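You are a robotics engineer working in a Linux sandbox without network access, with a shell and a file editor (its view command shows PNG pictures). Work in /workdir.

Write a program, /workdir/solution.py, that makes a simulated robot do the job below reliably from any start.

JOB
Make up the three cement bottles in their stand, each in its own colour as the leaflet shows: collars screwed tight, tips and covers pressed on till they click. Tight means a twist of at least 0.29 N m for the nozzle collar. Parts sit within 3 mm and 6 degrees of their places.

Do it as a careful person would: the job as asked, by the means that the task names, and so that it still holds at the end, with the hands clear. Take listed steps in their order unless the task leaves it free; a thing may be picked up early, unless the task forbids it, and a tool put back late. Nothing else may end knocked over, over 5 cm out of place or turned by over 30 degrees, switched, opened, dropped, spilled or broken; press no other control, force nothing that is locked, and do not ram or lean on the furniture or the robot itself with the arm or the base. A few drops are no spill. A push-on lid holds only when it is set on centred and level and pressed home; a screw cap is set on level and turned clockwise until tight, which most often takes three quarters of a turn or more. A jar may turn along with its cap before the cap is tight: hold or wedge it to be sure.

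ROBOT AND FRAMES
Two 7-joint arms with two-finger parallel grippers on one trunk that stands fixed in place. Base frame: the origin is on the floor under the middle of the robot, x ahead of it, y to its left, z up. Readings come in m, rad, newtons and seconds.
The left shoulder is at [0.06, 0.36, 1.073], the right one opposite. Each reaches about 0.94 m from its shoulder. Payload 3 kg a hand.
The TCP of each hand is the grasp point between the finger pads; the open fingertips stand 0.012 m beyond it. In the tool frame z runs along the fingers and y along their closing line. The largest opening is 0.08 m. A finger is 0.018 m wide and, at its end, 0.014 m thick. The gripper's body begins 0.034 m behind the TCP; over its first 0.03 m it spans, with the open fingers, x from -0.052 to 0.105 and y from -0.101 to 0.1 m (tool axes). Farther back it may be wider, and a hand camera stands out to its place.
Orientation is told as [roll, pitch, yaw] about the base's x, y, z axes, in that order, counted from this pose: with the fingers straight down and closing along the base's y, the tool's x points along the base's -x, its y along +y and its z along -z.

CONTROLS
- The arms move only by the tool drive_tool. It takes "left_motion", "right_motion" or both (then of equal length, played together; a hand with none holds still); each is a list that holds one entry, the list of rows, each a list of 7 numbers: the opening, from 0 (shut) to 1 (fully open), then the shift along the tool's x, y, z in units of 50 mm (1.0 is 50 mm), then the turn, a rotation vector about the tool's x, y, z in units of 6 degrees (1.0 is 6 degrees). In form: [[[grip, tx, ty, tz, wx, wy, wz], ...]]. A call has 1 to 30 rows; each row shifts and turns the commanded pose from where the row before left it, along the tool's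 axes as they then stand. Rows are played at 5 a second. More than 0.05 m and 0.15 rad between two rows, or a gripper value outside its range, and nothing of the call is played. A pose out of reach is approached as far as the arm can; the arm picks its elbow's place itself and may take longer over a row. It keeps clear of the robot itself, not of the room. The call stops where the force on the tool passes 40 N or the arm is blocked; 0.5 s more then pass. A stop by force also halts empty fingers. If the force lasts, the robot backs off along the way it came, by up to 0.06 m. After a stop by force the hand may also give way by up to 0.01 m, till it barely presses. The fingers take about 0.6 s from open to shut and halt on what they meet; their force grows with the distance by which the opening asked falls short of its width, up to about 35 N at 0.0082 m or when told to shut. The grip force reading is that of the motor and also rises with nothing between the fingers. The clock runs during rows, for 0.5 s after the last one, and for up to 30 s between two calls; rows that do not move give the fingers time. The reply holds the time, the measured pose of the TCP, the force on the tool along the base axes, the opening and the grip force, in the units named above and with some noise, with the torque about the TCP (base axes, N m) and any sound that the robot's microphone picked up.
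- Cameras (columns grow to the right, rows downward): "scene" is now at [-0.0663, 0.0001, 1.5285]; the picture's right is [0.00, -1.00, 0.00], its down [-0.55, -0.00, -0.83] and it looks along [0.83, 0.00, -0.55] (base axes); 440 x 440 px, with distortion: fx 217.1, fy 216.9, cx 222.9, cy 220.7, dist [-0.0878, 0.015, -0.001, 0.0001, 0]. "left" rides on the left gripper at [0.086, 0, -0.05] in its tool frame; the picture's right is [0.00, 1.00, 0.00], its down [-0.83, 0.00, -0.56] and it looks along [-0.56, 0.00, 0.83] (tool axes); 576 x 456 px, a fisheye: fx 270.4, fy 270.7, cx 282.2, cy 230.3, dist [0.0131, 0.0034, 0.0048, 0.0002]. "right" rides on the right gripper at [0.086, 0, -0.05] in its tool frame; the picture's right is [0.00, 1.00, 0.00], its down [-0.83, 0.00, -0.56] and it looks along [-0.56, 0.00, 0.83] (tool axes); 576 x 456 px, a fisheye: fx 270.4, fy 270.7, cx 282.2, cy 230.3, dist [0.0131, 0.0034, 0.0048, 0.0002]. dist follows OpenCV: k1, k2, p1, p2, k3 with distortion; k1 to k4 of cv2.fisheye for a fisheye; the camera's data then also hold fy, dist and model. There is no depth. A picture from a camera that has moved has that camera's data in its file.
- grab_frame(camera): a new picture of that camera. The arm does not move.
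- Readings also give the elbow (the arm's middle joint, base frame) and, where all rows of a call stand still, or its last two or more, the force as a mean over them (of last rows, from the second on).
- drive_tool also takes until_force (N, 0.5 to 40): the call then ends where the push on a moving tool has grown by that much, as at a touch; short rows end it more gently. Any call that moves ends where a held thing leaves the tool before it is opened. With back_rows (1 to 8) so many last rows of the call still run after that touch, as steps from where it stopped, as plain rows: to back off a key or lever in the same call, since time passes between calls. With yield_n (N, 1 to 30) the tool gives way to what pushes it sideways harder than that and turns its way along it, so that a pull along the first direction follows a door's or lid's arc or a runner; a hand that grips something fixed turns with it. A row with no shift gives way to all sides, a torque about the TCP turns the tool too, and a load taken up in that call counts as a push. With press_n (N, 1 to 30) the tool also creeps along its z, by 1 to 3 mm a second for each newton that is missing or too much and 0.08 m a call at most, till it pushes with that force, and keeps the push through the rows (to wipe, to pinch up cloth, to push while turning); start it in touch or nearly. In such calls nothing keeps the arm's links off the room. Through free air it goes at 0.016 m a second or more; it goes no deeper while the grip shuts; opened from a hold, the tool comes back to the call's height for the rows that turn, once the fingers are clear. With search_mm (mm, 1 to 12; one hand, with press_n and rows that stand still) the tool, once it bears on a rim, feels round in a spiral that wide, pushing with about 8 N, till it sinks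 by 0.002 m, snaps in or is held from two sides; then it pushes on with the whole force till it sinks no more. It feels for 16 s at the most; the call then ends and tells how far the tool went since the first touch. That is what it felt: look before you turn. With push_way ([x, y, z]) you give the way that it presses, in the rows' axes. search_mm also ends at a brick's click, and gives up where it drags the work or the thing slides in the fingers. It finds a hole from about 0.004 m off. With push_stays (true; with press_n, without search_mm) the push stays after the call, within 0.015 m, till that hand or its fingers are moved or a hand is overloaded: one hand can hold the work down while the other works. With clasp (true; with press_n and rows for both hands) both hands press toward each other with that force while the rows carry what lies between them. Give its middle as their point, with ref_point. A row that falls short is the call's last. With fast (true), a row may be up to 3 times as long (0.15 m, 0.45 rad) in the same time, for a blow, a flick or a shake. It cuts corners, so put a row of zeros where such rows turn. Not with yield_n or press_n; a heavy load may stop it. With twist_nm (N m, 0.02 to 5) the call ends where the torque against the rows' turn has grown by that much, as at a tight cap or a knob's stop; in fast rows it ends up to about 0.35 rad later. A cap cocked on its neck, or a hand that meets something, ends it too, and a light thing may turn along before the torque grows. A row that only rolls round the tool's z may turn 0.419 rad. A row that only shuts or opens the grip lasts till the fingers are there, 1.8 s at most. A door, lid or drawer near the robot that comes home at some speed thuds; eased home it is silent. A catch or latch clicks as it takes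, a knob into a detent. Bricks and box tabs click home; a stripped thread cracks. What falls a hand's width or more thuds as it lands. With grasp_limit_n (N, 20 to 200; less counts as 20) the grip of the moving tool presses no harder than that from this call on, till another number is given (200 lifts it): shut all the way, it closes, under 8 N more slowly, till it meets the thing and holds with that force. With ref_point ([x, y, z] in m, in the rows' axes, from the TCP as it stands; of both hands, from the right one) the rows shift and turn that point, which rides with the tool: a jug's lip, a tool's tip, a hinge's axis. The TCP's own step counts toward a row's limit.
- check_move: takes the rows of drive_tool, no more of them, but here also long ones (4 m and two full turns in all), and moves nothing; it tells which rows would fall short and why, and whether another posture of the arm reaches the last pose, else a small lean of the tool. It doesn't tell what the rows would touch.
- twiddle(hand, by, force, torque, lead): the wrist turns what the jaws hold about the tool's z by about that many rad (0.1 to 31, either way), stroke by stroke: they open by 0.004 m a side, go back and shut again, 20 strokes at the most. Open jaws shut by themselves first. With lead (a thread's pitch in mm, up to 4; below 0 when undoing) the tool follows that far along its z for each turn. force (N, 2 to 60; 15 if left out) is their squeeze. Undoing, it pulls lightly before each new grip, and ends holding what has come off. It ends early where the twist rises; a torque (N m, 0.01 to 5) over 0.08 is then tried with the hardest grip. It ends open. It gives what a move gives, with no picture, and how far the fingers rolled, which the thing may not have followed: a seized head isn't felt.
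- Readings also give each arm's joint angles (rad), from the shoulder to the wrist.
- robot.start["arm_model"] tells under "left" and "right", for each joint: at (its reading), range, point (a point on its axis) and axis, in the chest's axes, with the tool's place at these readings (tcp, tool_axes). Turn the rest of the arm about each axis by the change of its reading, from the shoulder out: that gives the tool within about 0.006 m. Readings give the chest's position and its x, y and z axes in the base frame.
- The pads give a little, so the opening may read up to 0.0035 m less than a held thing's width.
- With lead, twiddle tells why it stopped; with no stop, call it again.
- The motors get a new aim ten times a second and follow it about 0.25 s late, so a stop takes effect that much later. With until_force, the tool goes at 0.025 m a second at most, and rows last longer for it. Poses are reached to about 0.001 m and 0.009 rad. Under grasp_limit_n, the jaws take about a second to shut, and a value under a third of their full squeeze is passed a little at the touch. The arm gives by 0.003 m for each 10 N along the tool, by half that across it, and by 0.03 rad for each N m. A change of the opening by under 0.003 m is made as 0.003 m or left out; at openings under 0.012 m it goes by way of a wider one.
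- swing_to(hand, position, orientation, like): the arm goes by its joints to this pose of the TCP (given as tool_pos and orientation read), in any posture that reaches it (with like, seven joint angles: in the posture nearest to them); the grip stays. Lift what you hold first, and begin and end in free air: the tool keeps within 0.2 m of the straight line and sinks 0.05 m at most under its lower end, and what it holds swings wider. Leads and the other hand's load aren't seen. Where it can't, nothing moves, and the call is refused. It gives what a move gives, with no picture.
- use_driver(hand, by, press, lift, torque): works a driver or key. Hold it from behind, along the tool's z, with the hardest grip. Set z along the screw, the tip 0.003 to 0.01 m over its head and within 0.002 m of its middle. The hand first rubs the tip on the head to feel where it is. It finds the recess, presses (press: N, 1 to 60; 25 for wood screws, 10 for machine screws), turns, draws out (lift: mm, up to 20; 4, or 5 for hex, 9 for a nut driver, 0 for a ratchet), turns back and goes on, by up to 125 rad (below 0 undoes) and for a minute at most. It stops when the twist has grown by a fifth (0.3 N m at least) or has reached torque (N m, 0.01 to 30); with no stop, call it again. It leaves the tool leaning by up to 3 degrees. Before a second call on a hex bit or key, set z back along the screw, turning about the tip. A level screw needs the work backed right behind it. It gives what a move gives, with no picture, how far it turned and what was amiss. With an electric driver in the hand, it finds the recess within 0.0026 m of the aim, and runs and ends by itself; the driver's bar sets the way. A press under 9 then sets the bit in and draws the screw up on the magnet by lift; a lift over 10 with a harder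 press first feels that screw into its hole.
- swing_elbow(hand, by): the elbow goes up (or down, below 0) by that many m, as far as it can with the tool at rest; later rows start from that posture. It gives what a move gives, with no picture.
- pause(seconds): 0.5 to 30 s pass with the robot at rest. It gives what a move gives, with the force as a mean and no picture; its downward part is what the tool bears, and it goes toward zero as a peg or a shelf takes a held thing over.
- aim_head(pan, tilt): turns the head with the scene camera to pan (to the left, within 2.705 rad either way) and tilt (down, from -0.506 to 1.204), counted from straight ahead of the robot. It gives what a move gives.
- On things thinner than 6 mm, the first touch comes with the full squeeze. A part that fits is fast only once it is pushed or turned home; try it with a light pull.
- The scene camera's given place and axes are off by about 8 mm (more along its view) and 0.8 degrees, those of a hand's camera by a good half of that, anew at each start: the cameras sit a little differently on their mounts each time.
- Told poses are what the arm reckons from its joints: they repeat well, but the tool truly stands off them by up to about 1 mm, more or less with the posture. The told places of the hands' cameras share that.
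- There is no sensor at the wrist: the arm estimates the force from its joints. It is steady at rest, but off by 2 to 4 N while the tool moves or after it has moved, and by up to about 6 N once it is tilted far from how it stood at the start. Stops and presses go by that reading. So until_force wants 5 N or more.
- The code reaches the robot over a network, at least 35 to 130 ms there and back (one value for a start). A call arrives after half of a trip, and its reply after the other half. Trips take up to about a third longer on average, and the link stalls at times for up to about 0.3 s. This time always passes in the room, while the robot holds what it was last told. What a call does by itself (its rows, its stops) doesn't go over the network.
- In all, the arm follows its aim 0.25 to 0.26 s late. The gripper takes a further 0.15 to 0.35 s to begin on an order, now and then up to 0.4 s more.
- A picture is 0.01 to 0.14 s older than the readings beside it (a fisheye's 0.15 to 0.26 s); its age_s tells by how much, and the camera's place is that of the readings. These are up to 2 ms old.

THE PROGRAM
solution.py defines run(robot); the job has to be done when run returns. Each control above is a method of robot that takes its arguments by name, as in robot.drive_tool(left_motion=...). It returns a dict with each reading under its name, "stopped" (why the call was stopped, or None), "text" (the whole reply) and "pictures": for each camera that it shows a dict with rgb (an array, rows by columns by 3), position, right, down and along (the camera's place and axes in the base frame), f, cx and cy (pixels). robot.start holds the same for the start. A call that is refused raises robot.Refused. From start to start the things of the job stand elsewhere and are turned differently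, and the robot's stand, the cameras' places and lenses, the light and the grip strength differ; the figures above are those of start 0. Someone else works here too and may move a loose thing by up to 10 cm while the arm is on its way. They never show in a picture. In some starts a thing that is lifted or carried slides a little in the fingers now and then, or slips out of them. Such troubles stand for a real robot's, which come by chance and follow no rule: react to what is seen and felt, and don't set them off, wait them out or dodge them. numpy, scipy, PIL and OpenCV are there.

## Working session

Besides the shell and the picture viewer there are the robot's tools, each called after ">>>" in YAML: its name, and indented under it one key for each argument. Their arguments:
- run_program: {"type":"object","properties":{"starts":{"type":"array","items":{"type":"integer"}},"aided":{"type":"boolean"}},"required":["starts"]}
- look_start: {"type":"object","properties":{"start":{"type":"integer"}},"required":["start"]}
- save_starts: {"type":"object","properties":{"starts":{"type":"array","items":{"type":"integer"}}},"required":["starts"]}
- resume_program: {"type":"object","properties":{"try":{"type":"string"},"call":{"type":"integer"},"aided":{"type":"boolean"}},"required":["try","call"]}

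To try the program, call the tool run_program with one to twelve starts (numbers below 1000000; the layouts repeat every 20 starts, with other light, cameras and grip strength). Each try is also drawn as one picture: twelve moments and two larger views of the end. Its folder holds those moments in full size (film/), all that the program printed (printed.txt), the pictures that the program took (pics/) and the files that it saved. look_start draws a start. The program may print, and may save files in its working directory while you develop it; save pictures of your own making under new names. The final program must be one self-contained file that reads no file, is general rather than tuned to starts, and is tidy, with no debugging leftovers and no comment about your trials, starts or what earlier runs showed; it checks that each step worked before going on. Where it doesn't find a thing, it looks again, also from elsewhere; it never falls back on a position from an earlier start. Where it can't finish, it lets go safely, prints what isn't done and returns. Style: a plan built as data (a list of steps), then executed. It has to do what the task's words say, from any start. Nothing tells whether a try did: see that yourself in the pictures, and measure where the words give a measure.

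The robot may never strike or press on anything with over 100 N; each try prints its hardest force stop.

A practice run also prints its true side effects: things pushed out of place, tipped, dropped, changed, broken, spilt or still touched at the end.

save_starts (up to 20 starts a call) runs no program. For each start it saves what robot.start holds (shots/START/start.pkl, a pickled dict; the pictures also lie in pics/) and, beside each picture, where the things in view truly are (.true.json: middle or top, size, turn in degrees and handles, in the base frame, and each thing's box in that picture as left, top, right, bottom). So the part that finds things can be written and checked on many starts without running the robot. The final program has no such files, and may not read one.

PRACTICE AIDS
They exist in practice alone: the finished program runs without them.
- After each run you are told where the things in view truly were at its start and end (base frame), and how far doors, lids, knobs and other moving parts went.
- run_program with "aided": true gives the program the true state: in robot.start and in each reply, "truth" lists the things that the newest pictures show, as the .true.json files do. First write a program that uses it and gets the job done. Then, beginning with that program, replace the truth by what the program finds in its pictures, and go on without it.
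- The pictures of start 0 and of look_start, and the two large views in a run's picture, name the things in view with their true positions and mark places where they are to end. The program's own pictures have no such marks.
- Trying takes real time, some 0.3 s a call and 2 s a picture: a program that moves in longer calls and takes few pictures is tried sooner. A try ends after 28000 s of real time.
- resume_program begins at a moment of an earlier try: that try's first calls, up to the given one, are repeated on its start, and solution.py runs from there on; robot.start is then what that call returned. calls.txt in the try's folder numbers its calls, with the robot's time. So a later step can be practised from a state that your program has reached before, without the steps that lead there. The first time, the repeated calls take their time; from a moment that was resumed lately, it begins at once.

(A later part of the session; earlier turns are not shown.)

>>> run_program:
  starts: [0,1,2,3,4,5,6,7]
  aided: true

```text
start 0: the program ran to its end; ended at 498 s after 427 calls; force stops 0; side effects: none; picture: runs/029_start0/film.png
truly, at the start (base frame, m): blue-banded bottle middle [0.72, 0.385, 0.766], turned -90.0 degrees; green-banded bottle middle [0.81, 0.33, 0.766], turned -90.0 degrees; yellow-banded bottle middle [0.81, 0.435, 0.766], turned -90.0 degrees; nozzle collar middle [0.83, -0.305, 0.743], turned -90.0 degrees; dispensing tip middle [0.75, -0.235, 0.752], turned -90.0 degrees; tip cover middle [0.68, -0.285, 0.75], turned -90.0 degrees; nozzle collar middle [0.83, -0.185, 0.743], turned -90.0 degrees; dispensing tip middle [0.75, -0.285, 0.752], turned -90.0 degrees; tip cover middle [0.68, -0.235, 0.75], turned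 -90.0 degrees; nozzle collar middle [0.83, -0.245, 0.743], turned -90.0 degrees; dispensing tip middle [0.75, -0.185, 0.752], turned -90.0 degrees; tip cover middle [0.68, -0.185, 0.75], turned -90.0 degrees; bottle stand middle [0.755, 0.055, 0.742], turned -90.0 degrees; cement bottle board middle [0.75, 0.055, 0.73], turned -90.0 degrees
truly, at the end (base frame, m): blue-banded bottle middle [0.756, 0.13, 0.772], turned -102.0 degrees; green-banded bottle middle [0.81, 0.33, 0.766], turned -90.0 degrees; yellow-banded bottle middle [0.81, 0.435, 0.766], turned -90.0 degrees; nozzle collar middle [0.756, 0.13, 0.815], turned -61.0 degrees; dispensing tip middle [0.756, 0.13, 0.84], turned -150.0 degrees; tip cover middle [0.756, 0.131, 0.849], turned -90.0 degrees; nozzle collar middle [0.83, -0.185, 0.743], turned -90.0 degrees; dispensing tip middle [0.75, -0.285, 0.752], turned -90.0 degrees; tip cover middle [0.68, -0.235, 0.75], turned -90.0 degrees; dispensing tip middle [0.75, -0.185, 0.752], turned -90.0 degrees; tip cover middle [0.68, -0.185, 0.75], turned -90.0 degrees; bottle stand middle [0.756, 0.055, 0.742], turned -90.0 degrees
 [0.757, 0.131, 0.84], 1)]
   #371 blue tip ok [756.7 131.2 822.9] moved 1.9 m 0.85 sh 0.90 err [ 0.9  0.4 -1.8] tilt 1.1/1 yaw -150.0
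== #371 t=433 real 709 cpu 24: press the blue cover on
   grasp blue cover right cost 0.07 yaw 45 lean 23 cam -0.39 goal 0 cpu 0.4
   #379 blue cover ok [ 679.9 -284.8  735.7] moved 2.1 m 0.96 sh 0.87 err [ 0.   0.3 -0.3] tilt 0.7/0 yaw -90.0
   grasp blue cover right cost 0.07 yaw 45 lean 23 cam -0.39 goal 0 cpu 0.4
   #395 load True d [-1.6  0.   0.9] rot [ 0.1 -0.  -0. ] m 0.37 sh 0.73 w 12.4 | prior err [ 0.1  0.7 -0.8] tilt 0.7/0 yaw -90.0 | fit err [ 1.3  2.  -1. ] tilt 0.7/0 yaw -90.0
   #402 blue tip ok [756.  130.9 823.7] moved 1.1 m 0.87 sh 0.95 err [ 0.   0.  -0.9] tilt 0.7/1 yaw -150.0
   #402 load True d [ 1.   0.1 -0.8] rot [-0.4 -0.   0.2] m 0.56 sh 0.83 w 12.4 | prior err [ 1.1  1.4 -0.7] tilt 0.3/1 yaw -90.0 | fit err [ 0.2  0.4 -0.4] tilt 0.6/1 yaw -90.0
   #408 load False d [-0. -0.  0.] rot [-0.1  0.   0. ] m 0.57 sh 0.85 w 12.4 | prior err [-0.6  0.2 -0.5] tilt 0.4/1 yaw -90.0 | fit err [-0.5  0.2 -0.5] tilt 0.4/1 yaw -90.0
      push 7 at [-0.2 -0.9 -4. ] F [ 0.2 -0.2  8.2] [('blue-', [0.756, 0.13, 0.772], 0), ('nozzl', [0.756, 0.13, 0.815], 0), ('dispe', [0.756, 0.13, 0.84], 0), ('tip c', [0.756, 0.13, 0.85], 1)]
      push 10 at [-0.6 -0.5 -4.2] F [ 0.6 -0.8 10.6] [('blue-', [0.756, 0.13, 0.772], 0), ('nozzl', [0.756, 0.13, 0.815], 0), ('dispe', [0.756, 0.131, 0.84], 0), ('tip c', [0.756, 0.13, 0.85], 1)]
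      push 12 at [-0.6 -0.7 -4.3] F [ 0.5  0.  12.2] [('blue-', [0.756, 0.13, 0.772], 0), ('nozzl', [0.756, 0.13, 0.815], 0), ('dispe', [0.756, 0.13, 0.84], 0), ('tip c', [0.756, 0.13, 0.85], 1)]
      push 14 at [-0.3 -0.7 -4.5] F [ 0.2  0.  14.7] [('blue-', [0.756, 0.13, 0.772], 0), ('nozzl', [0.756, 0.13, 0.815], 0), ('dispe', [0.756, 0.13, 0.84], 0), ('tip c', [0.756, 0.13, 0.85], 1)]
   #414 drive_tool  ['heard: snap']
      push 17 at [-0.4 -0.3 -5.6] F [ 0.  -0.9 17.5] [('blue-', [0.756, 0.13, 0.772], 0), ('nozzl', [0.756, 0.131, 0.815], 0), ('dispe', [0.756, 0.13, 0.84], 1), ('tip c', [0.756, 0.13, 0.848], 1)]
      push 19 at [-0.3  0.  -5.7] F [ 0.1 -1.1 19.8] [('blue-', [0.756, 0.131, 0.772], 0), ('nozzl', [0.756, 0.131, 0.815], 0), ('dispe', [0.756, 0.131, 0.84], 1), ('tip c', [0.756, 0.131, 0.848], 1)]
   #425 blue cover ok [756.1 130.8 834.7] moved 1.8 m 0.85 sh 0.91 err [ 0.  -0.1 -0.3] tilt 0.3/0 yaw -90.0
== #425 t=492 real 820 cpu 28: clear the hands
All three bottles are made up.

start 1: the program ran to its end; ended at 507 s after 401 calls; force stops 0; side effects: none; picture: runs/029_start1/film.png
truly, at the start (base frame, m): blue-banded bottle middle [0.72, 0.385, 0.766], turned -90.0 degrees; green-banded bottle middle [0.81, 0.33, 0.766], turned -90.0 degrees; yellow-banded bottle middle [0.81, 0.435, 0.766], turned -90.0 degrees; nozzle collar middle [0.83, -0.305, 0.743], turned -90.0 degrees; dispensing tip middle [0.75, -0.235, 0.752], turned -90.0 degrees; tip cover middle [0.68, -0.285, 0.75], turned -90.0 degrees; nozzle collar middle [0.83, -0.185, 0.743], turned -90.0 degrees; dispensing tip middle [0.75, -0.285, 0.752], turned -90.0 degrees; tip cover middle [0.68, -0.235, 0.75], turned -90.0 degrees; nozzle collar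 middle [0.83, -0.245, 0.743], turned -90.0 degrees; dispensing tip middle [0.75, -0.185, 0.752], turned -90.0 degrees; tip cover middle [0.68, -0.185, 0.75], turned -90.0 degrees; bottle stand middle [0.755, 0.055, 0.742], turned -90.0 degrees; cement bottle board middle [0.75, 0.055, 0.73], turned -90.0 degrees
truly, at the end (base frame, m): blue-banded bottle middle [0.72, 0.385, 0.766], turned -90.0 degrees; green-banded bottle middle [0.756, 0.055, 0.772], turned -129.0 degrees; yellow-banded bottle middle [0.81, 0.435, 0.766], turned -90.0 degrees; dispensing tip middle [0.75, -0.235, 0.752], turned -90.0 degrees; tip cover middle [0.68, -0.285, 0.75], turned -90.0 degrees; nozzle collar middle [0.756, 0.055, 0.815], turned -10.0 degrees; dispensing tip middle [0.756, 0.055, 0.84], turned -104.0 degrees; tip cover middle [0.756, 0.055, 0.849], turned -133.0 degrees; nozzle collar middle [0.83, -0.245, 0.743], turned -90.0 degrees; dispensing tip middle [0.75, -0.185, 0.752], turned -90.0 degrees; tip cover middle [0.68, -0.185, 0.75], turned -90.0 degrees; bottle stand middle [0.755, 0.055, 0.742], turned -90.0 degrees
ispe', [0.756, 0.055, 0.84], 1)]
      push 16 at [-0.5  0.5 -6.7] F [ 0.5 -1.3 15.5] [('green', [0.756, 0.055, 0.772], 0), ('nozzl', [0.756, 0.055, 0.815], 0), ('dispe', [0.756, 0.055, 0.84], 1)]
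   #343 green tip ok [755.6  55.8 823.6] moved 1.9 m 0.85 sh 0.96 err [-0.1  0.8 -1. ] tilt 0.9/1 yaw -105.0
== #343 t=436 real 674 cpu 24: press the green cover on
   grasp green cover right cost 0.13 yaw 75 lean 23 cam -0.39 goal 0 cpu 0.6
   #351 green cover ok [ 679.9 -234.4  735.9] moved 0.5 m 0.90 sh 0.90 err [-0.1  0.8 -0.1] tilt 0.8/0 yaw -90.0
   grasp green cover right cost 0.11 yaw 75 lean 23 cam -0.39 goal 0 cpu 0.7
   #369 load True d [-0.9 -0.2  0.9] rot [-0.6 -0.   0.3] m 0.42 sh 0.76 w 12.0 | prior err [-0.   0.9  0.3] tilt 0.9/0 yaw -89.0 | fit err [ 0.6  2.  -0.1] tilt 1.1/0 yaw -89.0
   #376 green tip ok [755.2  55.5 823.9] moved 0.7 m 0.86 sh 0.98 err [-0.5  0.5 -0.7] tilt 1.0/1 yaw -105.0
   #376 load True d [ 1.2  0.2 -1.1] rot [ 0.3 -0.3 -0.1] m 0.70 sh 0.88 w 12.0 | prior err [ 0.5  0.4 -0.7] tilt 0.2/1 yaw -133.0 | fit err [-1.1 -0.2 -0.2] tilt 0.6/1 yaw -133.0
   #383 load False d [ 0.2  0.1 -0.2] rot [-0.1 -0.2  0. ] m 0.70 sh 0.86 w 12.0 | prior err [-0.2  0.6  0.4] tilt 0.5/1 yaw -133.0 | fit err [-0.5  0.5  0.5] tilt 0.7/1 yaw -133.0
      push 7 at [-0.1  0.2 -3.9] F [0.2 0.  6.8] [('green', [0.756, 0.055, 0.772], 0), ('nozzl', [0.756, 0.055, 0.815], 0), ('dispe', [0.756, 0.055, 0.84], 1), ('tip c', [0.756, 0.055, 0.85], 1)]
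      push 10 at [-0.6  0.2 -4.1] F [ 1.2 -0.6 10. ] [('green', [0.756, 0.055, 0.772], 0), ('nozzl', [0.756, 0.055, 0.815], 0), ('dispe', [0.756, 0.055, 0.84], 0), ('tip c', [0.756, 0.055, 0.85], 1)]
      push 12 at [-0.1  0.5 -4.3] F [ 0.3  0.  13.2] [('green', [0.756, 0.055, 0.772], 0), ('nozzl', [0.756, 0.055, 0.815], 0), ('dispe', [0.756, 0.056, 0.84], 0), ('tip c', [0.756, 0.056, 0.85], 1)]
   #388 drive_tool  ['heard: snap']
      push 14 at [-0.6  0.1 -5.6] F [-1.3  0.2 15.1] [('green', [0.756, 0.055, 0.772], 0), ('nozzl', [0.756, 0.055, 0.815], 0), ('dispe', [0.756, 0.055, 0.84], 1), ('tip c', [0.756, 0.055, 0.849], 1)]
      push 16 at [-0.6 -0.  -5.7] F [-0.1  1.3 16.7] [('green', [0.756, 0.055, 0.772], 0), ('nozzl', [0.756, 0.055, 0.815], 0), ('dispe', [0.756, 0.055, 0.84], 1), ('tip c', [0.756, 0.055, 0.848], 1)]
   #399 green cover ok [756.   55.7 834.8] moved 1.6 m 0.85 sh 0.96 err [-0.1  0.6 -0.2] tilt 0.8/0 yaw -133.0
== #399 t=500 real 792 cpu 29: clear the hands
All three bottles are made up.

start 2: the program ran to its end; ended at 531 s after 430 calls; force stops 0; side effects: none; picture: runs/029_start2/film.png
truly, at the start (base frame, m): blue-banded bottle middle [0.72, 0.385, 0.766], turned -90.0 degrees; green-banded bottle middle [0.81, 0.33, 0.766], turned -90.0 degrees; yellow-banded bottle middle [0.81, 0.435, 0.766], turned -90.0 degrees; nozzle collar middle [0.83, -0.305, 0.743], turned -90.0 degrees; dispensing tip middle [0.75, -0.235, 0.752], turned -90.0 degrees; tip cover middle [0.68, -0.285, 0.75], turned -90.0 degrees; nozzle collar middle [0.83, -0.185, 0.743], turned -90.0 degrees; dispensing tip middle [0.75, -0.285, 0.752], turned -90.0 degrees; tip cover middle [0.68, -0.235, 0.75], turned -90.0 degrees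; nozzle collar middle [0.83, -0.245, 0.743], turned -90.0 degrees; dispensing tip middle [0.75, -0.185, 0.752], turned -90.0 degrees; tip cover middle [0.68, -0.185, 0.75], turned -90.0 degrees; bottle stand middle [0.755, 0.055, 0.742], turned -90.0 degrees; cement bottle board middle [0.75, 0.055, 0.73], turned -90.0 degrees
truly, at the end (base frame, m): blue-banded bottle middle [0.72, 0.385, 0.766], turned -90.0 degrees; green-banded bottle middle [0.81, 0.33, 0.766], turned -90.0 degrees; yellow-banded bottle middle [0.756, -0.02, 0.772], turned -100.0 degrees; nozzle collar middle [0.83, -0.305, 0.743], turned -90.0 degrees; dispensing tip middle [0.75, -0.235, 0.752], turned -90.0 degrees; tip cover middle [0.68, -0.285, 0.75], turned -90.0 degrees; nozzle collar middle [0.83, -0.185, 0.743], turned -90.0 degrees; dispensing tip middle [0.75, -0.285, 0.752], turned -90.0 degrees; tip cover middle [0.68, -0.235, 0.75], turned -90.0 degrees; nozzle collar middle [0.756, -0.02, 0.815], turned -139.0 degrees; dispensing tip middle [0.756, -0.02, 0.84], turned -30.0 degrees; tip cover middle [0.756, -0.02, 0.849], turned -75.0 degrees; bottle stand middle [0.755, 0.055, 0.742], turned -90.0 degrees
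 tip ok [755.7 -20.6 824.4] moved 2.5 m 0.81 sh 0.93 err [ 0.4 -0.4 -0.2] tilt 2.5/1 yaw -30.0
== #367 t=452 real 722 cpu 26: press the yellow cover on
   grasp yellow cover left cost 0.03 yaw -45 lean 23 cam -0.39 goal 0 cpu 1.0
   #377 yellow cover ok [ 680.4 -186.2  737. ] moved 2.0 m 0.94 sh 0.97 err [ 0.2 -1.2  1. ] tilt 0.8/0 yaw -90.0
   grasp yellow cover left cost 0.01 yaw -45 lean 23 cam -0.39 goal 0 cpu 1.0
   #395 load False d [-0.4  0.1  0.4] rot [-0.1 -0.   0. ] m 0.78 sh 0.96 w 12.5 | prior err [ 0.5 -0.9  1. ] tilt 0.7/0 yaw -90.0 | fit err [ 1.  -1.3  0.8] tilt 0.8/0 yaw -90.0
   #402 yellow tip ok [756.  -21.5 825.2] moved 1.2 m 0.85 sh 0.95 err [ 0.2 -1.2  0.6] tilt 1.0/1 yaw -30.0
   #402 load False d [-0.1  0.1  0.3] rot [-0.3  0.   0.1] m 0.69 sh 0.92 w 12.5 | prior err [ 0.8 -0.7  1.3] tilt 0.2/1 yaw -75.0 | fit err [ 1.  -0.7  1.1] tilt 0.3/1 yaw -75.0
   #411 load False d [0.  0.  0.2] rot [-0.1 -0.1  0.1] m 0.66 sh 0.91 w 12.5 | prior err [ 0.8 -1.3  1.1] tilt 0.3/1 yaw -75.0 | fit err [ 0.8 -1.3  1. ] tilt 0.4/1 yaw -75.0
      push 7 at [-0.5  0.  -4. ] F [ 0.3 -1.7  5. ] [('yello', [0.756, -0.02, 0.772], 0), ('nozzl', [0.755, -0.02, 0.815], 0), ('dispe', [0.756, -0.02, 0.84], 1), ('tip c', [0.755, -0.02, 0.85], 0)]
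      push 10 at [-0.4  0.  -4.1] F [ 0.2 -1.   6.6] [('yello', [0.756, -0.02, 0.772], 0), ('nozzl', [0.756, -0.02, 0.815], 0), ('dispe', [0.756, -0.02, 0.84], 1), ('tip c', [0.756, -0.02, 0.85], 0)]
      push 12 at [ 0.  -0.4 -4.4] F [-0.6  0.  10.2] [('yello', [0.756, -0.02, 0.772], 0), ('nozzl', [0.756, -0.02, 0.815], 0), ('dispe', [0.756, -0.021, 0.84], 1), ('tip c', [0.756, -0.02, 0.85], 0)]
      push 14 at [ 0.  -0.8 -4.7] F [-0.4 -0.1 12.7] [('yello', [0.756, -0.02, 0.772], 0), ('nozzl', [0.756, -0.02, 0.815], 0), ('dispe', [0.756, -0.021, 0.84], 0), ('tip c', [0.756, -0.021, 0.85], 0)]
   #417 drive_tool  ['heard: snap']
      push 17 at [ 0.  -0.5 -5.7] F [-0.3  0.4 14.9] [('yello', [0.756, -0.02, 0.772], 0), ('nozzl', [0.756, -0.021, 0.815], 0), ('dispe', [0.756, -0.021, 0.84], 0), ('tip c', [0.756, -0.021, 0.848], 0)]
      push 19 at [ 0.  -0.5 -5.9] F [-0.1  0.6 17.4] [('yello', [0.756, -0.02, 0.772], 0), ('nozzl', [0.756, -0.021, 0.815], 0), ('dispe', [0.756, -0.021, 0.84], 0), ('tip c', [0.756, -0.021, 0.848], 0)]
   #428 yellow cover ok [755.4 -21.3 836.2] moved 1.2 m 0.89 sh 0.96 err [-0.2 -1.3  1.2] tilt 1.4/1 yaw -75.0
== #428 t=525 real 833 cpu 32: clear the hands
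All three bottles are made up.

start 3: the program ran to its end; ended at 500 s after 430 calls; force stops 0; side effects: none; picture: runs/029_start3/film.png
truly, at the start (base frame, m): blue-banded bottle middle [0.72, 0.385, 0.766], turned -90.0 degrees; green-banded bottle middle [0.81, 0.33, 0.766], turned -90.0 degrees; yellow-banded bottle middle [0.81, 0.435, 0.766], turned -90.0 degrees; nozzle collar middle [0.83, -0.305, 0.743], turned -90.0 degrees; dispensing tip middle [0.75, -0.235, 0.752], turned -90.0 degrees; tip cover middle [0.68, -0.285, 0.75], turned -90.0 degrees; nozzle collar middle [0.83, -0.185, 0.743], turned -90.0 degrees; dispensing tip middle [0.75, -0.285, 0.752], turned -90.0 degrees; tip cover middle [0.68, -0.235, 0.75], turned -90.0 degrees; nozzle collar middle [0.83, -0.245, 0.743], turned -90.0 degrees; dispensing tip middle [0.75, -0.185, 0.752], turned -90.0 degrees; tip cover middle [0.68, -0.185, 0.75], turned -90.0 degrees; bottle stand middle [0.755, 0.055, 0.742], turned -90.0 degrees; cement bottle board middle [0.75, 0.055, 0.73], turned -90.0 degrees
truly, at the end (base frame, m): blue-banded bottle middle [0.72, 0.385, 0.766], turned -90.0 degrees; green-banded bottle middle [0.81, 0.33, 0.766], turned -90.0 degrees; yellow-banded bottle middle [0.755, -0.02, 0.772], turned -85.0 degrees; nozzle collar middle [0.83, -0.305, 0.743], turned -90.0 degrees; dispensing tip middle [0.75, -0.235, 0.752], turned -90.0 degrees; tip cover middle [0.68, -0.285, 0.75], turned -90.0 degrees; nozzle collar middle [0.83, -0.185, 0.743], turned -90.0 degrees; dispensing tip middle [0.75, -0.285, 0.752], turned -90.0 degrees; tip cover middle [0.68, -0.235, 0.75], turned -90.0 degrees; nozzle collar middle [0.755, -0.02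, 0.815], turned -145.0 degrees; dispensing tip middle [0.755, -0.02, 0.84], turned -45.0 degrees; tip cover middle [0.755, -0.02, 0.849], turned -75.0 degrees; bottle stand middle [0.756, 0.055, 0.742], turned -90.0 degrees
 #368 yellow tip ok [755.9 -20.6 823.7] moved 3.7 m 0.86 sh 0.96 err [ 1.2 -0.4 -0.9] tilt 1.1/1 yaw -45.0
== #368 t=427 real 700 cpu 25: press the yellow cover on
   grasp yellow cover left cost 0.03 yaw -45 lean 23 cam -0.39 goal 0 cpu 0.8
   #378 yellow cover ok [ 680.  -185.7  736.8] moved 1.2 m 0.95 sh 0.94 err [-0.1 -0.6  0.8] tilt 0.2/0 yaw -90.0
   grasp yellow cover left cost 0.01 yaw -45 lean 23 cam -0.39 goal 0 cpu 1.1
   #395 load False d [-0.1 -0.2  0. ] rot [-0.  -0.2  0. ] m 0.67 sh 0.92 w 12.4 | prior err [-0.4 -0.5  0.8] tilt 0.2/0 yaw -90.0 | fit err [-0.5 -0.7  0.8] tilt 0.4/0 yaw -90.0
   #402 yellow tip ok [755.2 -20.8 825. ] moved 1.5 m 0.86 sh 0.95 err [ 0.4 -0.6  0.4] tilt 0.9/1 yaw -45.0
   #402 load False d [-0.5 -0.2  0.3] rot [-0.  0.  0.] m 0.55 sh 0.92 w 12.4 | prior err [ 0.3 -0.1  0.3] tilt 0.3/1 yaw -75.0 | fit err [ 0.7 -0.5  0.2] tilt 0.4/1 yaw -75.0
   #411 load False d [-0.4 -0.1  0.3] rot [ 0.  0. -0.] m 0.64 sh 0.92 w 12.4 | prior err [-0.7 -0.6  0.6] tilt 0.3/1 yaw -75.0 | fit err [-0.3 -1.   0.5] tilt 0.3/1 yaw -75.0
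      push 7 at [-0.7  0.  -4.1] F [-0.9 -0.4  2.3] [('yello', [0.755, -0.02, 0.772], 0), ('nozzl', [0.755, -0.02, 0.815], 0), ('dispe', [0.755, -0.02, 0.84], 1), ('tip c', [0.755, -0.02, 0.85], 0)]
      push 10 at [-0.3 -0.2 -4.4] F [-0.8  1.1  6.6] [('yello', [0.755, -0.02, 0.772], 0), ('nozzl', [0.756, -0.02, 0.815], 0), ('dispe', [0.756, -0.02, 0.84], 1), ('tip c', [0.756, -0.02, 0.85], 0)]
      push 12 at [-0.8  0.2 -4.5] F [-0.9  0.6  9.1] [('yello', [0.755, -0.02, 0.772], 0), ('nozzl', [0.755, -0.02, 0.815], 0), ('dispe', [0.755, -0.02, 0.84], 0), ('tip c', [0.755, -0.02, 0.85], 0)]
      push 14 at [-0.7  0.1 -4.7] F [-1.   0.7 11.7] [('yello', [0.755, -0.02, 0.772], 0), ('nozzl', [0.755, -0.02, 0.815], 0), ('dispe', [0.755, -0.02, 0.84], 0), ('tip c', [0.755, -0.02, 0.85], 0)]
   #417 drive_tool  ['heard: snap']
      push 17 at [-0.3 -0.3 -5.9] F [-0.8  1.1 13.9] [('yello', [0.755, -0.02, 0.772], 0), ('nozzl', [0.756, -0.02, 0.815], 0), ('dispe', [0.756, -0.02, 0.84], 0), ('tip c', [0.756, -0.02, 0.848], 0)]
      push 19 at [-0.8 -0.1 -6.1] F [-0.7  0.3 17.6] [('yello', [0.755, -0.02, 0.772], 0), ('nozzl', [0.755, -0.02, 0.815], 0), ('dispe', [0.755, -0.02, 0.84], 0), ('tip c', [0.755, -0.02, 0.848], 1)]
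   #428 yellow cover ok [755.5 -20.9 835.5] moved 2.0 m 0.90 sh 0.94 err [ 0.6 -0.9  0.5] tilt 0.4/0 yaw -75.0
== #428 t=494 real 820 cpu 30: clear the hands
All three bottles are made up.

start 4: the program ran to its end; ended at 468 s after 395 calls; force stops 0; side effects: none; picture: runs/029_start4/film.png
truly, at the start (base frame, m): blue-banded bottle middle [0.72, 0.385, 0.766], turned -90.0 degrees; green-banded bottle middle [0.81, 0.33, 0.766], turned -90.0 degrees; yellow-banded bottle middle [0.81, 0.435, 0.766], turned -90.0 degrees; nozzle collar middle [0.83, -0.305, 0.743], turned -90.0 degrees; dispensing tip middle [0.75, -0.235, 0.752], turned -90.0 degrees; tip cover middle [0.68, -0.285, 0.75], turned -90.0 degrees; nozzle collar middle [0.83, -0.185, 0.743], turned -90.0 degrees; dispensing tip middle [0.75, -0.285, 0.752], turned -90.0 degrees; tip cover middle [0.68, -0.235, 0.75], turned -90.0 degrees; nozzle collar middle [0.83, -0.245, 0.743], turned -90.0 degrees; dispensing tip middle [0.75, -0.185, 0.752], turned -90.0 degrees; tip cover middle [0.68, -0.185, 0.75], turned -90.0 degrees; bottle stand middle [0.755, 0.055, 0.742], turned -90.0 degrees; cement bottle board middle [0.75, 0.055, 0.73], turned -90.0 degrees
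truly, at the end (base frame, m): blue-banded bottle middle [0.72, 0.385, 0.766], turned -90.0 degrees; green-banded bottle middle [0.81, 0.33, 0.766], turned -90.0 degrees; yellow-banded bottle middle [0.756, -0.02, 0.772], turned -176.0 degrees; nozzle collar middle [0.83, -0.305, 0.743], turned -90.0 degrees; dispensing tip middle [0.75, -0.235, 0.752], turned -90.0 degrees; tip cover middle [0.68, -0.285, 0.75], turned -90.0 degrees; nozzle collar middle [0.83, -0.185, 0.743], turned -90.0 degrees; dispensing tip middle [0.75, -0.285, 0.752], turned -90.0 degrees; tip cover middle [0.68, -0.235, 0.75], turned -90.0 degrees; nozzle collar middle [0.756, -0.02, 0.815], turned 141.0 degrees; dispensing tip middle [0.756, -0.02, 0.84], turned -30.0 degrees; tip cover middle [0.756, -0.02, 0.849], turned -76.0 degrees; bottle stand middle [0.756, 0.055, 0.742], turned -90.0 degrees
 [0.755, -0.02, 0.84], 0)]
      push 16 at [ 0.1 -0.2 -7.3] F [ 0.3  0.2 15. ] [('yello', [0.755, -0.02, 0.772], 0), ('nozzl', [0.755, -0.02, 0.815], 0), ('dispe', [0.755, -0.02, 0.84], 0)]
   #335 yellow tip ok [754.6 -20.6 823.8] moved 1.0 m 0.83 sh 0.87 err [-0.2 -0.4  0.1] tilt 1.2/1 yaw -30.0
== #335 t=395 real 627 cpu 24: press the yellow cover on
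   grasp yellow cover left cost 0.03 yaw -45 lean 23 cam -0.39 goal 0 cpu 0.9
   #345 yellow cover ok [ 679.9 -185.4  736.4] moved 3.3 m 0.88 sh 0.90 err [ 0.1 -0.5  0.4] tilt 1.1/0 yaw -90.0
   grasp yellow cover left cost 0.01 yaw -45 lean 23 cam -0.39 goal 0 cpu 1.3
   #363 load False d [-0.7 -0.2  0.6] rot [ 0.2 -0.  -0.1] m 0.64 sh 0.92 w 12.6 | prior err [ 0.2 -0.3  0.7] tilt 1.1/1 yaw -90.0 | fit err [ 0.8 -1.   0.4] tilt 1.2/1 yaw -90.0
   #370 yellow tip ok [756.1 -21.1 823.7] moved 1.6 m 0.86 sh 0.92 err [ 1.1 -0.8  0.1] tilt 0.9/1 yaw -30.0
   #370 load False d [-0.4 -0.2  0.5] rot [ 0.4 -0.  -0.2] m 0.56 sh 0.91 w 12.6 | prior err [ 0.2 -0.4  0.9] tilt 0.3/1 yaw -75.0 | fit err [ 0.6 -0.8  0.6] tilt 0.5/1 yaw -75.0
   #377 load False d [-0.7 -0.2  0.7] rot [ 0.1  0.  -0. ] m 0.61 sh 0.94 w 12.6 | prior err [ 0.2 -0.3  0.4] tilt 0.2/1 yaw -76.0 | fit err [ 0.9 -0.9  0. ] tilt 0.3/1 yaw -76.0
      push 7 at [-0.3  0.1 -3.3] F [0.7 2.2 4.8] [('yello', [0.756, -0.02, 0.772], 0), ('nozzl', [0.756, -0.02, 0.815], 0), ('dispe', [0.756, -0.02, 0.84], 1), ('tip c', [0.756, -0.02, 0.85], 1)]
      push 10 at [-0.1 -0.  -3.4] F [0.4 2.2 8.1] [('yello', [0.756, -0.02, 0.772], 0), ('nozzl', [0.756, -0.02, 0.815], 0), ('dispe', [0.756, -0.02, 0.84], 1), ('tip c', [0.756, -0.02, 0.85], 1)]
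      push 12 at [ 0.  -0.1 -3.7] F [ 0.1  1.1 10.5] [('yello', [0.756, -0.02, 0.772], 0), ('nozzl', [0.756, -0.02, 0.815], 0), ('dispe', [0.756, -0.02, 0.84], 1), ('tip c', [0.756, -0.02, 0.85], 1)]
   #382 drive_tool  ['heard: snap']
      push 14 at [ 0.4 -0.1 -4.7] F [-1.7  3.2 12.9] [('yello', [0.756, -0.021, 0.772], 0), ('nozzl', [0.756, -0.021, 0.815], 0), ('dispe', [0.756, -0.021, 0.84], 1), ('tip c', [0.756, -0.02, 0.848], 2)]
      push 16 at [ 0.2 -0.3 -4.8] F [-1.6  4.1 15.4] [('yello', [0.756, -0.021, 0.772], 0), ('nozzl', [0.756, -0.021, 0.815], 0), ('dispe', [0.756, -0.021, 0.84], 1), ('tip c', [0.756, -0.021, 0.848], 2)]
   #393 yellow cover ok [756.9 -21.4 834.7] moved 2.2 m 0.85 sh 0.90 err [ 1.1 -1.4 -0.3] tilt 0.5/0 yaw -76.0
== #393 t=462 real 739 cpu 29: clear the hands
All three bottles are made up.

start 5: the program ran to its end; ended at 496 s after 409 calls; force stops 0; side effects: none; picture: runs/029_start5/film.png
truly, at the start (base frame, m): blue-banded bottle middle [0.72, 0.385, 0.766], turned -90.0 degrees; green-banded bottle middle [0.81, 0.33, 0.766], turned -90.0 degrees; yellow-banded bottle middle [0.81, 0.435, 0.766], turned -90.0 degrees; nozzle collar middle [0.83, -0.305, 0.743], turned -90.0 degrees; dispensing tip middle [0.75, -0.235, 0.752], turned -90.0 degrees; tip cover middle [0.68, -0.285, 0.75], turned -90.0 degrees; nozzle collar middle [0.83, -0.185, 0.743], turned -90.0 degrees; dispensing tip middle [0.75, -0.285, 0.752], turned -90.0 degrees; tip cover middle [0.68, -0.235, 0.75], turned -90.0 degrees; nozzle collar middle [0.83, -0.245, 0.743], turned -90.0 degrees; dispensing tip middle [0.75, -0.185, 0.752], turned -90.0 degrees; tip cover middle [0.68, -0.185, 0.75], turned -90.0 degrees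; bottle stand middle [0.755, 0.055, 0.742], turned -90.0 degrees; cement bottle board middle [0.75, 0.055, 0.73], turned -90.0 degrees
truly, at the end (base frame, m): blue-banded bottle middle [0.72, 0.385, 0.766], turned -90.0 degrees; green-banded bottle middle [0.81, 0.33, 0.766], turned -90.0 degrees; yellow-banded bottle middle [0.756, -0.02, 0.772], turned 178.0 degrees; nozzle collar middle [0.83, -0.305, 0.743], turned -90.0 degrees; dispensing tip middle [0.75, -0.235, 0.752], turned -90.0 degrees; tip cover middle [0.68, -0.285, 0.75], turned -90.0 degrees; nozzle collar middle [0.83, -0.185, 0.743], turned -90.0 degrees; dispensing tip middle [0.75, -0.285, 0.752], turned -90.0 degrees; tip cover middle [0.68, -0.235, 0.75], turned -90.0 degrees; nozzle collar middle [0.756, -0.02, 0.815], turned 133.0 degrees; dispensing tip middle [0.756, -0.02, 0.84], turned -30.0 degrees; tip cover middle [0.757, -0.02, 0.849], turned -75.0 degrees; bottle stand middle [0.756, 0.055, 0.742], turned -90.0 degrees
yellow tip ok [756.9 -20.5 823.2] moved 3.7 m 0.83 sh 0.93 err [ 0.  -0.4 -0.4] tilt 0.5/1 yaw -30.0
== #352 t=423 real 687 cpu 25: press the yellow cover on
   grasp yellow cover left cost 0.03 yaw -45 lean 23 cam -0.39 goal 0 cpu 0.9
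   #362 yellow cover ok [ 679.1 -185.1  736.5] moved 1.8 m 0.98 sh 0.93 err [-0.8 -0.1  0.5] tilt 0.2/0 yaw -90.0
   grasp yellow cover left cost 0.01 yaw -45 lean 23 cam -0.39 goal 0 cpu 1.0
   #378 load True d [-1.5  0.1  0.1] rot [-0.3 -0.1  0.1] m 0.66 sh 0.92 w 12.5 | prior err [-0.7  0.4 -0.4] tilt 0.3/0 yaw -90.0 | fit err [ 0.3 -0.7  0.2] tilt 0.2/0 yaw -90.0
   #385 yellow tip ok [756.  -20.5 824.2] moved 1.3 m 0.82 sh 0.92 err [-0.7 -0.4  0.6] tilt 1.0/1 yaw -30.0
   #385 load False d [ 0.2  0.  -0.1] rot [-0.  -0.1  0. ] m 0.62 sh 0.92 w 12.5 | prior err [ 0.1 -0.3 -0.3] tilt 0.1/0 yaw -75.0 | fit err [-0.2 -0.2 -0.4] tilt 0.1/0 yaw -75.0
   #390 load False d [ 0.  -0.1  0.1] rot [-0.  0.  0.] m 0.62 sh 0.91 w 12.5 | prior err [ 0.6 -0.2  0.4] tilt 0.1/0 yaw -75.0 | fit err [ 0.5 -0.3  0.3] tilt 0.2/0 yaw -75.0
      push 7 at [ 0.1 -0.1 -4.1] F [-0.5  2.4  5.1] [('yello', [0.756, -0.02, 0.772], 0), ('nozzl', [0.756, -0.02, 0.815], 0), ('dispe', [0.757, -0.02, 0.84], 1), ('tip c', [0.757, -0.02, 0.85], 0)]
      push 10 at [ 0.1  0.3 -4.2] F [-0.6  1.4  7.1] [('yello', [0.756, -0.02, 0.772], 0), ('nozzl', [0.756, -0.02, 0.815], 0), ('dispe', [0.756, -0.02, 0.84], 1), ('tip c', [0.756, -0.019, 0.85], 0)]
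      push 12 at [ 0.5  0.2 -4.4] F [-0.8  1.6 10.2] [('yello', [0.757, -0.02, 0.772], 0), ('nozzl', [0.757, -0.02, 0.815], 0), ('dispe', [0.757, -0.02, 0.84], 1), ('tip c', [0.757, -0.019, 0.85], 1)]
      push 14 at [ 0.1  0.4 -4.6] F [-0.1  1.4 12.9] [('yello', [0.757, -0.02, 0.772], 0), ('nozzl', [0.756, -0.02, 0.815], 0), ('dispe', [0.757, -0.02, 0.84], 1), ('tip c', [0.757, -0.019, 0.849], 1)]
   #396 drive_tool  ['heard: snap']
      push 17 at [ 0.3 -0.2 -5.7] F [-0.1  1.3 16.8] [('yello', [0.757, -0.02, 0.772], 0), ('nozzl', [0.757, -0.02, 0.815], 0), ('dispe', [0.757, -0.02, 0.84], 1), ('tip c', [0.757, -0.02, 0.848], 1)]
      push 19 at [ 0.5 -0.5 -5.8] F [-0.9  1.6 19.5] [('yello', [0.757, -0.02, 0.772], 0), ('nozzl', [0.757, -0.02, 0.815], 0), ('dispe', [0.757, -0.02, 0.84], 0), ('tip c', [0.757, -0.02, 0.848], 1)]
   #407 yellow cover ok [756.2 -20.3 834.8] moved 1.3 m 0.87 sh 0.94 err [-0.6 -0.4 -0.2] tilt 0.7/0 yaw -75.0
== #407 t=490 real 801 cpu 30: clear the hands
All three bottles are made up.

start 6: the program ran to its end; ended at 694 s after 580 calls; force stops 0; side effects: none; picture: runs/029_start6/film.png
truly, at the start (base frame, m): blue-banded bottle middle [0.72, 0.385, 0.766], turned -90.0 degrees; green-banded bottle middle [0.81, 0.33, 0.766], turned -90.0 degrees; yellow-banded bottle middle [0.81, 0.435, 0.766], turned -90.0 degrees; nozzle collar middle [0.83, -0.305, 0.743], turned -90.0 degrees; dispensing tip middle [0.75, -0.235, 0.752], turned -90.0 degrees; tip cover middle [0.68, -0.285, 0.75], turned -90.0 degrees; nozzle collar middle [0.83, -0.185, 0.743], turned -90.0 degrees; dispensing tip middle [0.75, -0.285, 0.752], turned -90.0 degrees; tip cover middle [0.68, -0.235, 0.75], turned -90.0 degrees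; nozzle collar middle [0.83, -0.245, 0.743], turned -90.0 degrees; dispensing tip middle [0.75, -0.185, 0.752], turned -90.0 degrees; tip cover middle [0.68, -0.185, 0.75], turned -90.0 degrees; bottle stand middle [0.755, 0.055, 0.742], turned -90.0 degrees; cement bottle board middle [0.75, 0.055, 0.73], turned -90.0 degrees
truly, at the end (base frame, m): blue-banded bottle middle [0.756, 0.129, 0.772], turned -102.0 degrees; green-banded bottle middle [0.81, 0.33, 0.766], turned -90.0 degrees; yellow-banded bottle middle [0.81, 0.435, 0.766], turned -90.0 degrees; nozzle collar middle [0.756, 0.129, 0.815], turned -163.0 degrees; dispensing tip middle [0.756, 0.129, 0.84], turned -105.0 degrees; tip cover middle [0.756, 0.129, 0.849], turned -76.0 degrees; nozzle collar middle [0.83, -0.185, 0.743], turned -90.0 degrees; dispensing tip middle [0.75, -0.285, 0.752], turned -90.0 degrees; tip cover middle [0.68, -0.235, 0.75], turned -90.0 degrees; dispensing tip middle [0.75, -0.185, 0.752], turned -90.0 degrees; tip cover middle [0.68, -0.185, 0.75], turned -90.0 degrees; bottle stand middle [0.756, 0.055, 0.742], turned -90.0 degrees
 0.6 -0.8] tilt 0.6/1 yaw -105.0
== #517 t=621 real 941 cpu 38: press the blue cover on
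   grasp blue cover right cost 0.16 yaw 90 lean 23 cam -0.39 goal 0 cpu 0.4
   #525 blue cover NO [ 751.6 -234.7  735.1] moved 0.0 m 0.00 sh 0.00 err [71.6  0.3 -0.9] tilt 0.0/0 yaw -90.0
   #525 search cpu 0.1
      found blue cover [ 680.2 -284.6  735.6] iou 0.82 err [ 0.2  0.4 -0.4] tilt 0.0/0 yaw -90.0
   grasp blue cover right cost 0.05 yaw 15 lean 23 cam -0.39 goal 0 cpu 0.5
   #531 blue cover ok [ 680.9 -284.5  736. ] moved 0.8 m 0.91 sh 0.87 err [0.9 0.5 0. ] tilt 0.2/0 yaw -90.0
   grasp blue cover right cost 0.01 yaw 15 lean 23 cam -0.39 goal 0 cpu 0.4
   #546 load False d [-0.3  0.1  0.1] rot [ 0.2 -0.1 -0.1] m 0.25 sh 0.79 w 11.8 | prior err [1.  1.1 0.1] tilt 0.2/0 yaw -90.0 | fit err [1.3 1.3 0.1] tilt 0.3/0 yaw -90.0
   #553 blue tip ok [756.6 130.1 824. ] moved 0.5 m 0.85 sh 0.89 err [ 0.6  0.1 -0.6] tilt 0.2/1 yaw -105.0
   #553 load False d [-0.2  0.1  0.1] rot [-0.5 -0.   0.2] m 0.40 sh 0.80 w 11.8 | prior err [0.3 0.5 0. ] tilt 0.1/0 yaw -75.0 | fit err [0.4 0.6 0.1] tilt 0.6/0 yaw -75.0
   #562 load False d [-0.2  0.1  0.1] rot [-0.2 -0.   0.1] m 0.30 sh 0.79 w 11.8 | prior err [0.9 0.8 0.1] tilt 0.1/0 yaw -76.0 | fit err [1.1 0.9 0.1] tilt 0.2/0 yaw -76.0
      push 7 at [ 0.1  0.1 -3.7] F [ 0.3 -1.   5.9] [('blue-', [0.756, 0.129, 0.772], 0), ('nozzl', [0.756, 0.129, 0.815], 0), ('dispe', [0.756, 0.129, 0.84], 1), ('tip c', [0.756, 0.13, 0.85], 1)]
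      push 10 at [ 0.1 -0.3 -3.9] F [ 0.7 -0.3  8. ] [('blue-', [0.756, 0.129, 0.772], 0), ('nozzl', [0.756, 0.129, 0.815], 0), ('dispe', [0.756, 0.129, 0.84], 0), ('tip c', [0.756, 0.129, 0.85], 1)]
      push 12 at [-0.2 -0.1 -4. ] F [ 1.7 -1.3 12.1] [('blue-', [0.756, 0.129, 0.772], 0), ('nozzl', [0.756, 0.129, 0.815], 0), ('dispe', [0.756, 0.129, 0.84], 0), ('tip c', [0.756, 0.129, 0.85], 1)]
   #567 drive_tool  ['heard: snap']
      push 14 at [-0.   0.2 -5.4] F [ 2.4 -0.5 13.4] [('blue-', [0.756, 0.129, 0.772], 0), ('nozzl', [0.756, 0.13, 0.815], 0), ('dispe', [0.756, 0.13, 0.84], 1), ('tip c', [0.756, 0.13, 0.849], 1)]
      push 16 at [-0.   0.1 -5.5] F [ 2.  -0.8 14.3] [('blue-', [0.756, 0.129, 0.772], 0), ('nozzl', [0.756, 0.13, 0.815], 0), ('dispe', [0.756, 0.13, 0.84], 1), ('tip c', [0.756, 0.129, 0.848], 1)]
   #578 blue cover ok [756.3 129.9 835.1] moved 0.9 m 0.81 sh 0.87 err [0.3 0.9 0.1] tilt 0.1/0 yaw -76.0
== #578 t=688 real 1065 cpu 44: clear the hands
All three bottles are made up.

start 7: the program ran to its end; ended at 527 s after 420 calls; force stops 0; side effects: none; picture: runs/029_start7/film.png
truly, at the start (base frame, m): blue-banded bottle middle [0.72, 0.385, 0.766], turned -90.0 degrees; green-banded bottle middle [0.81, 0.33, 0.766], turned -90.0 degrees; yellow-banded bottle middle [0.81, 0.435, 0.766], turned -90.0 degrees; nozzle collar middle [0.83, -0.305, 0.743], turned -90.0 degrees; dispensing tip middle [0.75, -0.235, 0.752], turned -90.0 degrees; tip cover middle [0.68, -0.285, 0.75], turned -90.0 degrees; nozzle collar middle [0.83, -0.185, 0.743], turned -90.0 degrees; dispensing tip middle [0.75, -0.285, 0.752], turned -90.0 degrees; tip cover middle [0.68, -0.235, 0.75], turned -90.0 degrees; nozzle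 collar middle [0.83, -0.245, 0.743], turned -90.0 degrees; dispensing tip middle [0.75, -0.185, 0.752], turned -90.0 degrees; tip cover middle [0.68, -0.185, 0.75], turned -90.0 degrees; bottle stand middle [0.755, 0.055, 0.742], turned -90.0 degrees; cement bottle board middle [0.75, 0.055, 0.73], turned -90.0 degrees; leaflet middle [1.041, 0.063, 0.853], turned -91.0 degrees
truly, at the end (base frame, m): blue-banded bottle middle [0.72, 0.385, 0.766], turned -90.0 degrees; green-banded bottle middle [0.81, 0.33, 0.766], turned -90.0 degrees; yellow-banded bottle middle [0.756, -0.021, 0.772], turned -95.0 degrees; nozzle collar middle [0.83, -0.305, 0.743], turned -90.0 degrees; dispensing tip middle [0.75, -0.235, 0.752], turned -90.0 degrees; tip cover middle [0.68, -0.285, 0.75], turned -90.0 degrees; nozzle collar middle [0.83, -0.185, 0.743], turned -90.0 degrees; dispensing tip middle [0.75, -0.285, 0.752], turned -90.0 degrees; tip cover middle [0.68, -0.235, 0.75], turned -90.0 degrees; nozzle collar middle [0.756, -0.021, 0.815], turned -140.0 degrees; dispensing tip middle [0.756, -0.021, 0.84], turned -30.0 degrees; tip cover middle [0.756, -0.021, 0.849], turned -74.0 degrees; bottle stand middle [0.756, 0.055, 0.742], turned -90.0 degrees
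 1)]
      push 14 at [-0.4 -0.3 -6.4] F [ 1.2 -0.3 11.6] [('yello', [0.756, -0.021, 0.772], 0), ('nozzl', [0.756, -0.021, 0.815], 0), ('dispe', [0.756, -0.021, 0.84], 1)]
   #358 yellow tip ok [756.  -21.7 824.2] moved 1.4 m 0.88 sh 0.90 err [ 0.  -0.7 -0.4] tilt 0.1/1 yaw -30.0
== #358 t=448 real 727 cpu 25: press the yellow cover on
   grasp yellow cover left cost 0.03 yaw -45 lean 23 cam -0.39 goal 0 cpu 1.1
   #368 yellow cover ok [ 679.8 -184.4  735.5] moved 2.2 m 0.92 sh 0.91 err [-0.2  0.6 -0.5] tilt 0.3/0 yaw -90.0
   grasp yellow cover left cost 0.01 yaw -45 lean 23 cam -0.39 goal 0 cpu 1.0
   #386 load False d [-0.1 -0.   0.3] rot [-0.4  0.2  0.2] m 0.56 sh 0.86 w 12.5 | prior err [-0.1  0.6 -0.1] tilt 0.6/0 yaw -90.0 | fit err [ 0.   0.4 -0.4] tilt 0.1/0 yaw -90.0
   #393 yellow tip ok [756.2 -20.7 823.2] moved 1.4 m 0.85 sh 0.92 err [ 0.4  0.4 -1.4] tilt 0.7/1 yaw -30.0
   #393 load False d [-0.4 -0.1  0.6] rot [-0.2  0.   0.1] m 0.51 sh 0.89 w 12.5 | prior err [-0.5  0.9 -0. ] tilt 0.2/0 yaw -75.0 | fit err [ 0.   0.5 -0.5] tilt 0.5/0 yaw -75.0
   #402 load False d [-0.5 -0.1  0.7] rot [-0.3  0.1  0.1] m 0.45 sh 0.88 w 12.5 | prior err [-0.5  0.6 -0.3] tilt 0.2/0 yaw -74.0 | fit err [ 0.1  0.1 -0.8] tilt 0.5/0 yaw -74.0
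      push 7 at [ 0.  -0.1 -3.9] F [ 0.2 -1.2  5.8] [('yello', [0.756, -0.021, 0.772], 0), ('nozzl', [0.756, -0.021, 0.815], 0), ('dispe', [0.757, -0.021, 0.84], 1), ('tip c', [0.757, -0.021, 0.85], 0)]
      push 10 at [-0.2 -0.1 -4. ] F [ 0.6 -1.4  9.1] [('yello', [0.756, -0.021, 0.772], 0), ('nozzl', [0.756, -0.021, 0.815], 0), ('dispe', [0.756, -0.021, 0.84], 1), ('tip c', [0.757, -0.021, 0.85], 0)]
      push 12 at [ 0.  -0.1 -4.2] F [ 0.4 -1.4 11.6] [('yello', [0.756, -0.021, 0.772], 0), ('nozzl', [0.756, -0.021, 0.815], 0), ('dispe', [0.757, -0.021, 0.84], 1), ('tip c', [0.757, -0.021, 0.85], 0)]
   #407 drive_tool  ['heard: snap']
      push 14 at [-0.3 -0.3 -5.3] F [ 0.6 -0.7 13.7] [('yello', [0.757, -0.021, 0.772], 0), ('nozzl', [0.757, -0.021, 0.815], 0), ('dispe', [0.757, -0.022, 0.84], 0), ('tip c', [0.757, -0.022, 0.848], 1)]
      push 16 at [ 0.2 -0.5 -5.3] F [ 0.4 -0.2 16.6] [('yello', [0.757, -0.021, 0.772], 1), ('nozzl', [0.757, -0.022, 0.815], 1), ('dispe', [0.757, -0.022, 0.84], 0), ('tip c', [0.757, -0.022, 0.848], 1)]
   #418 yellow cover ok [756.4 -20.8 834.2] moved 1.4 m 0.87 sh 0.92 err [ 0.5  0.2 -0.8] tilt 0.7/0 yaw -74.0
== #418 t=521 real 847 cpu 30: clear the hands
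All three bottles are made up.
```

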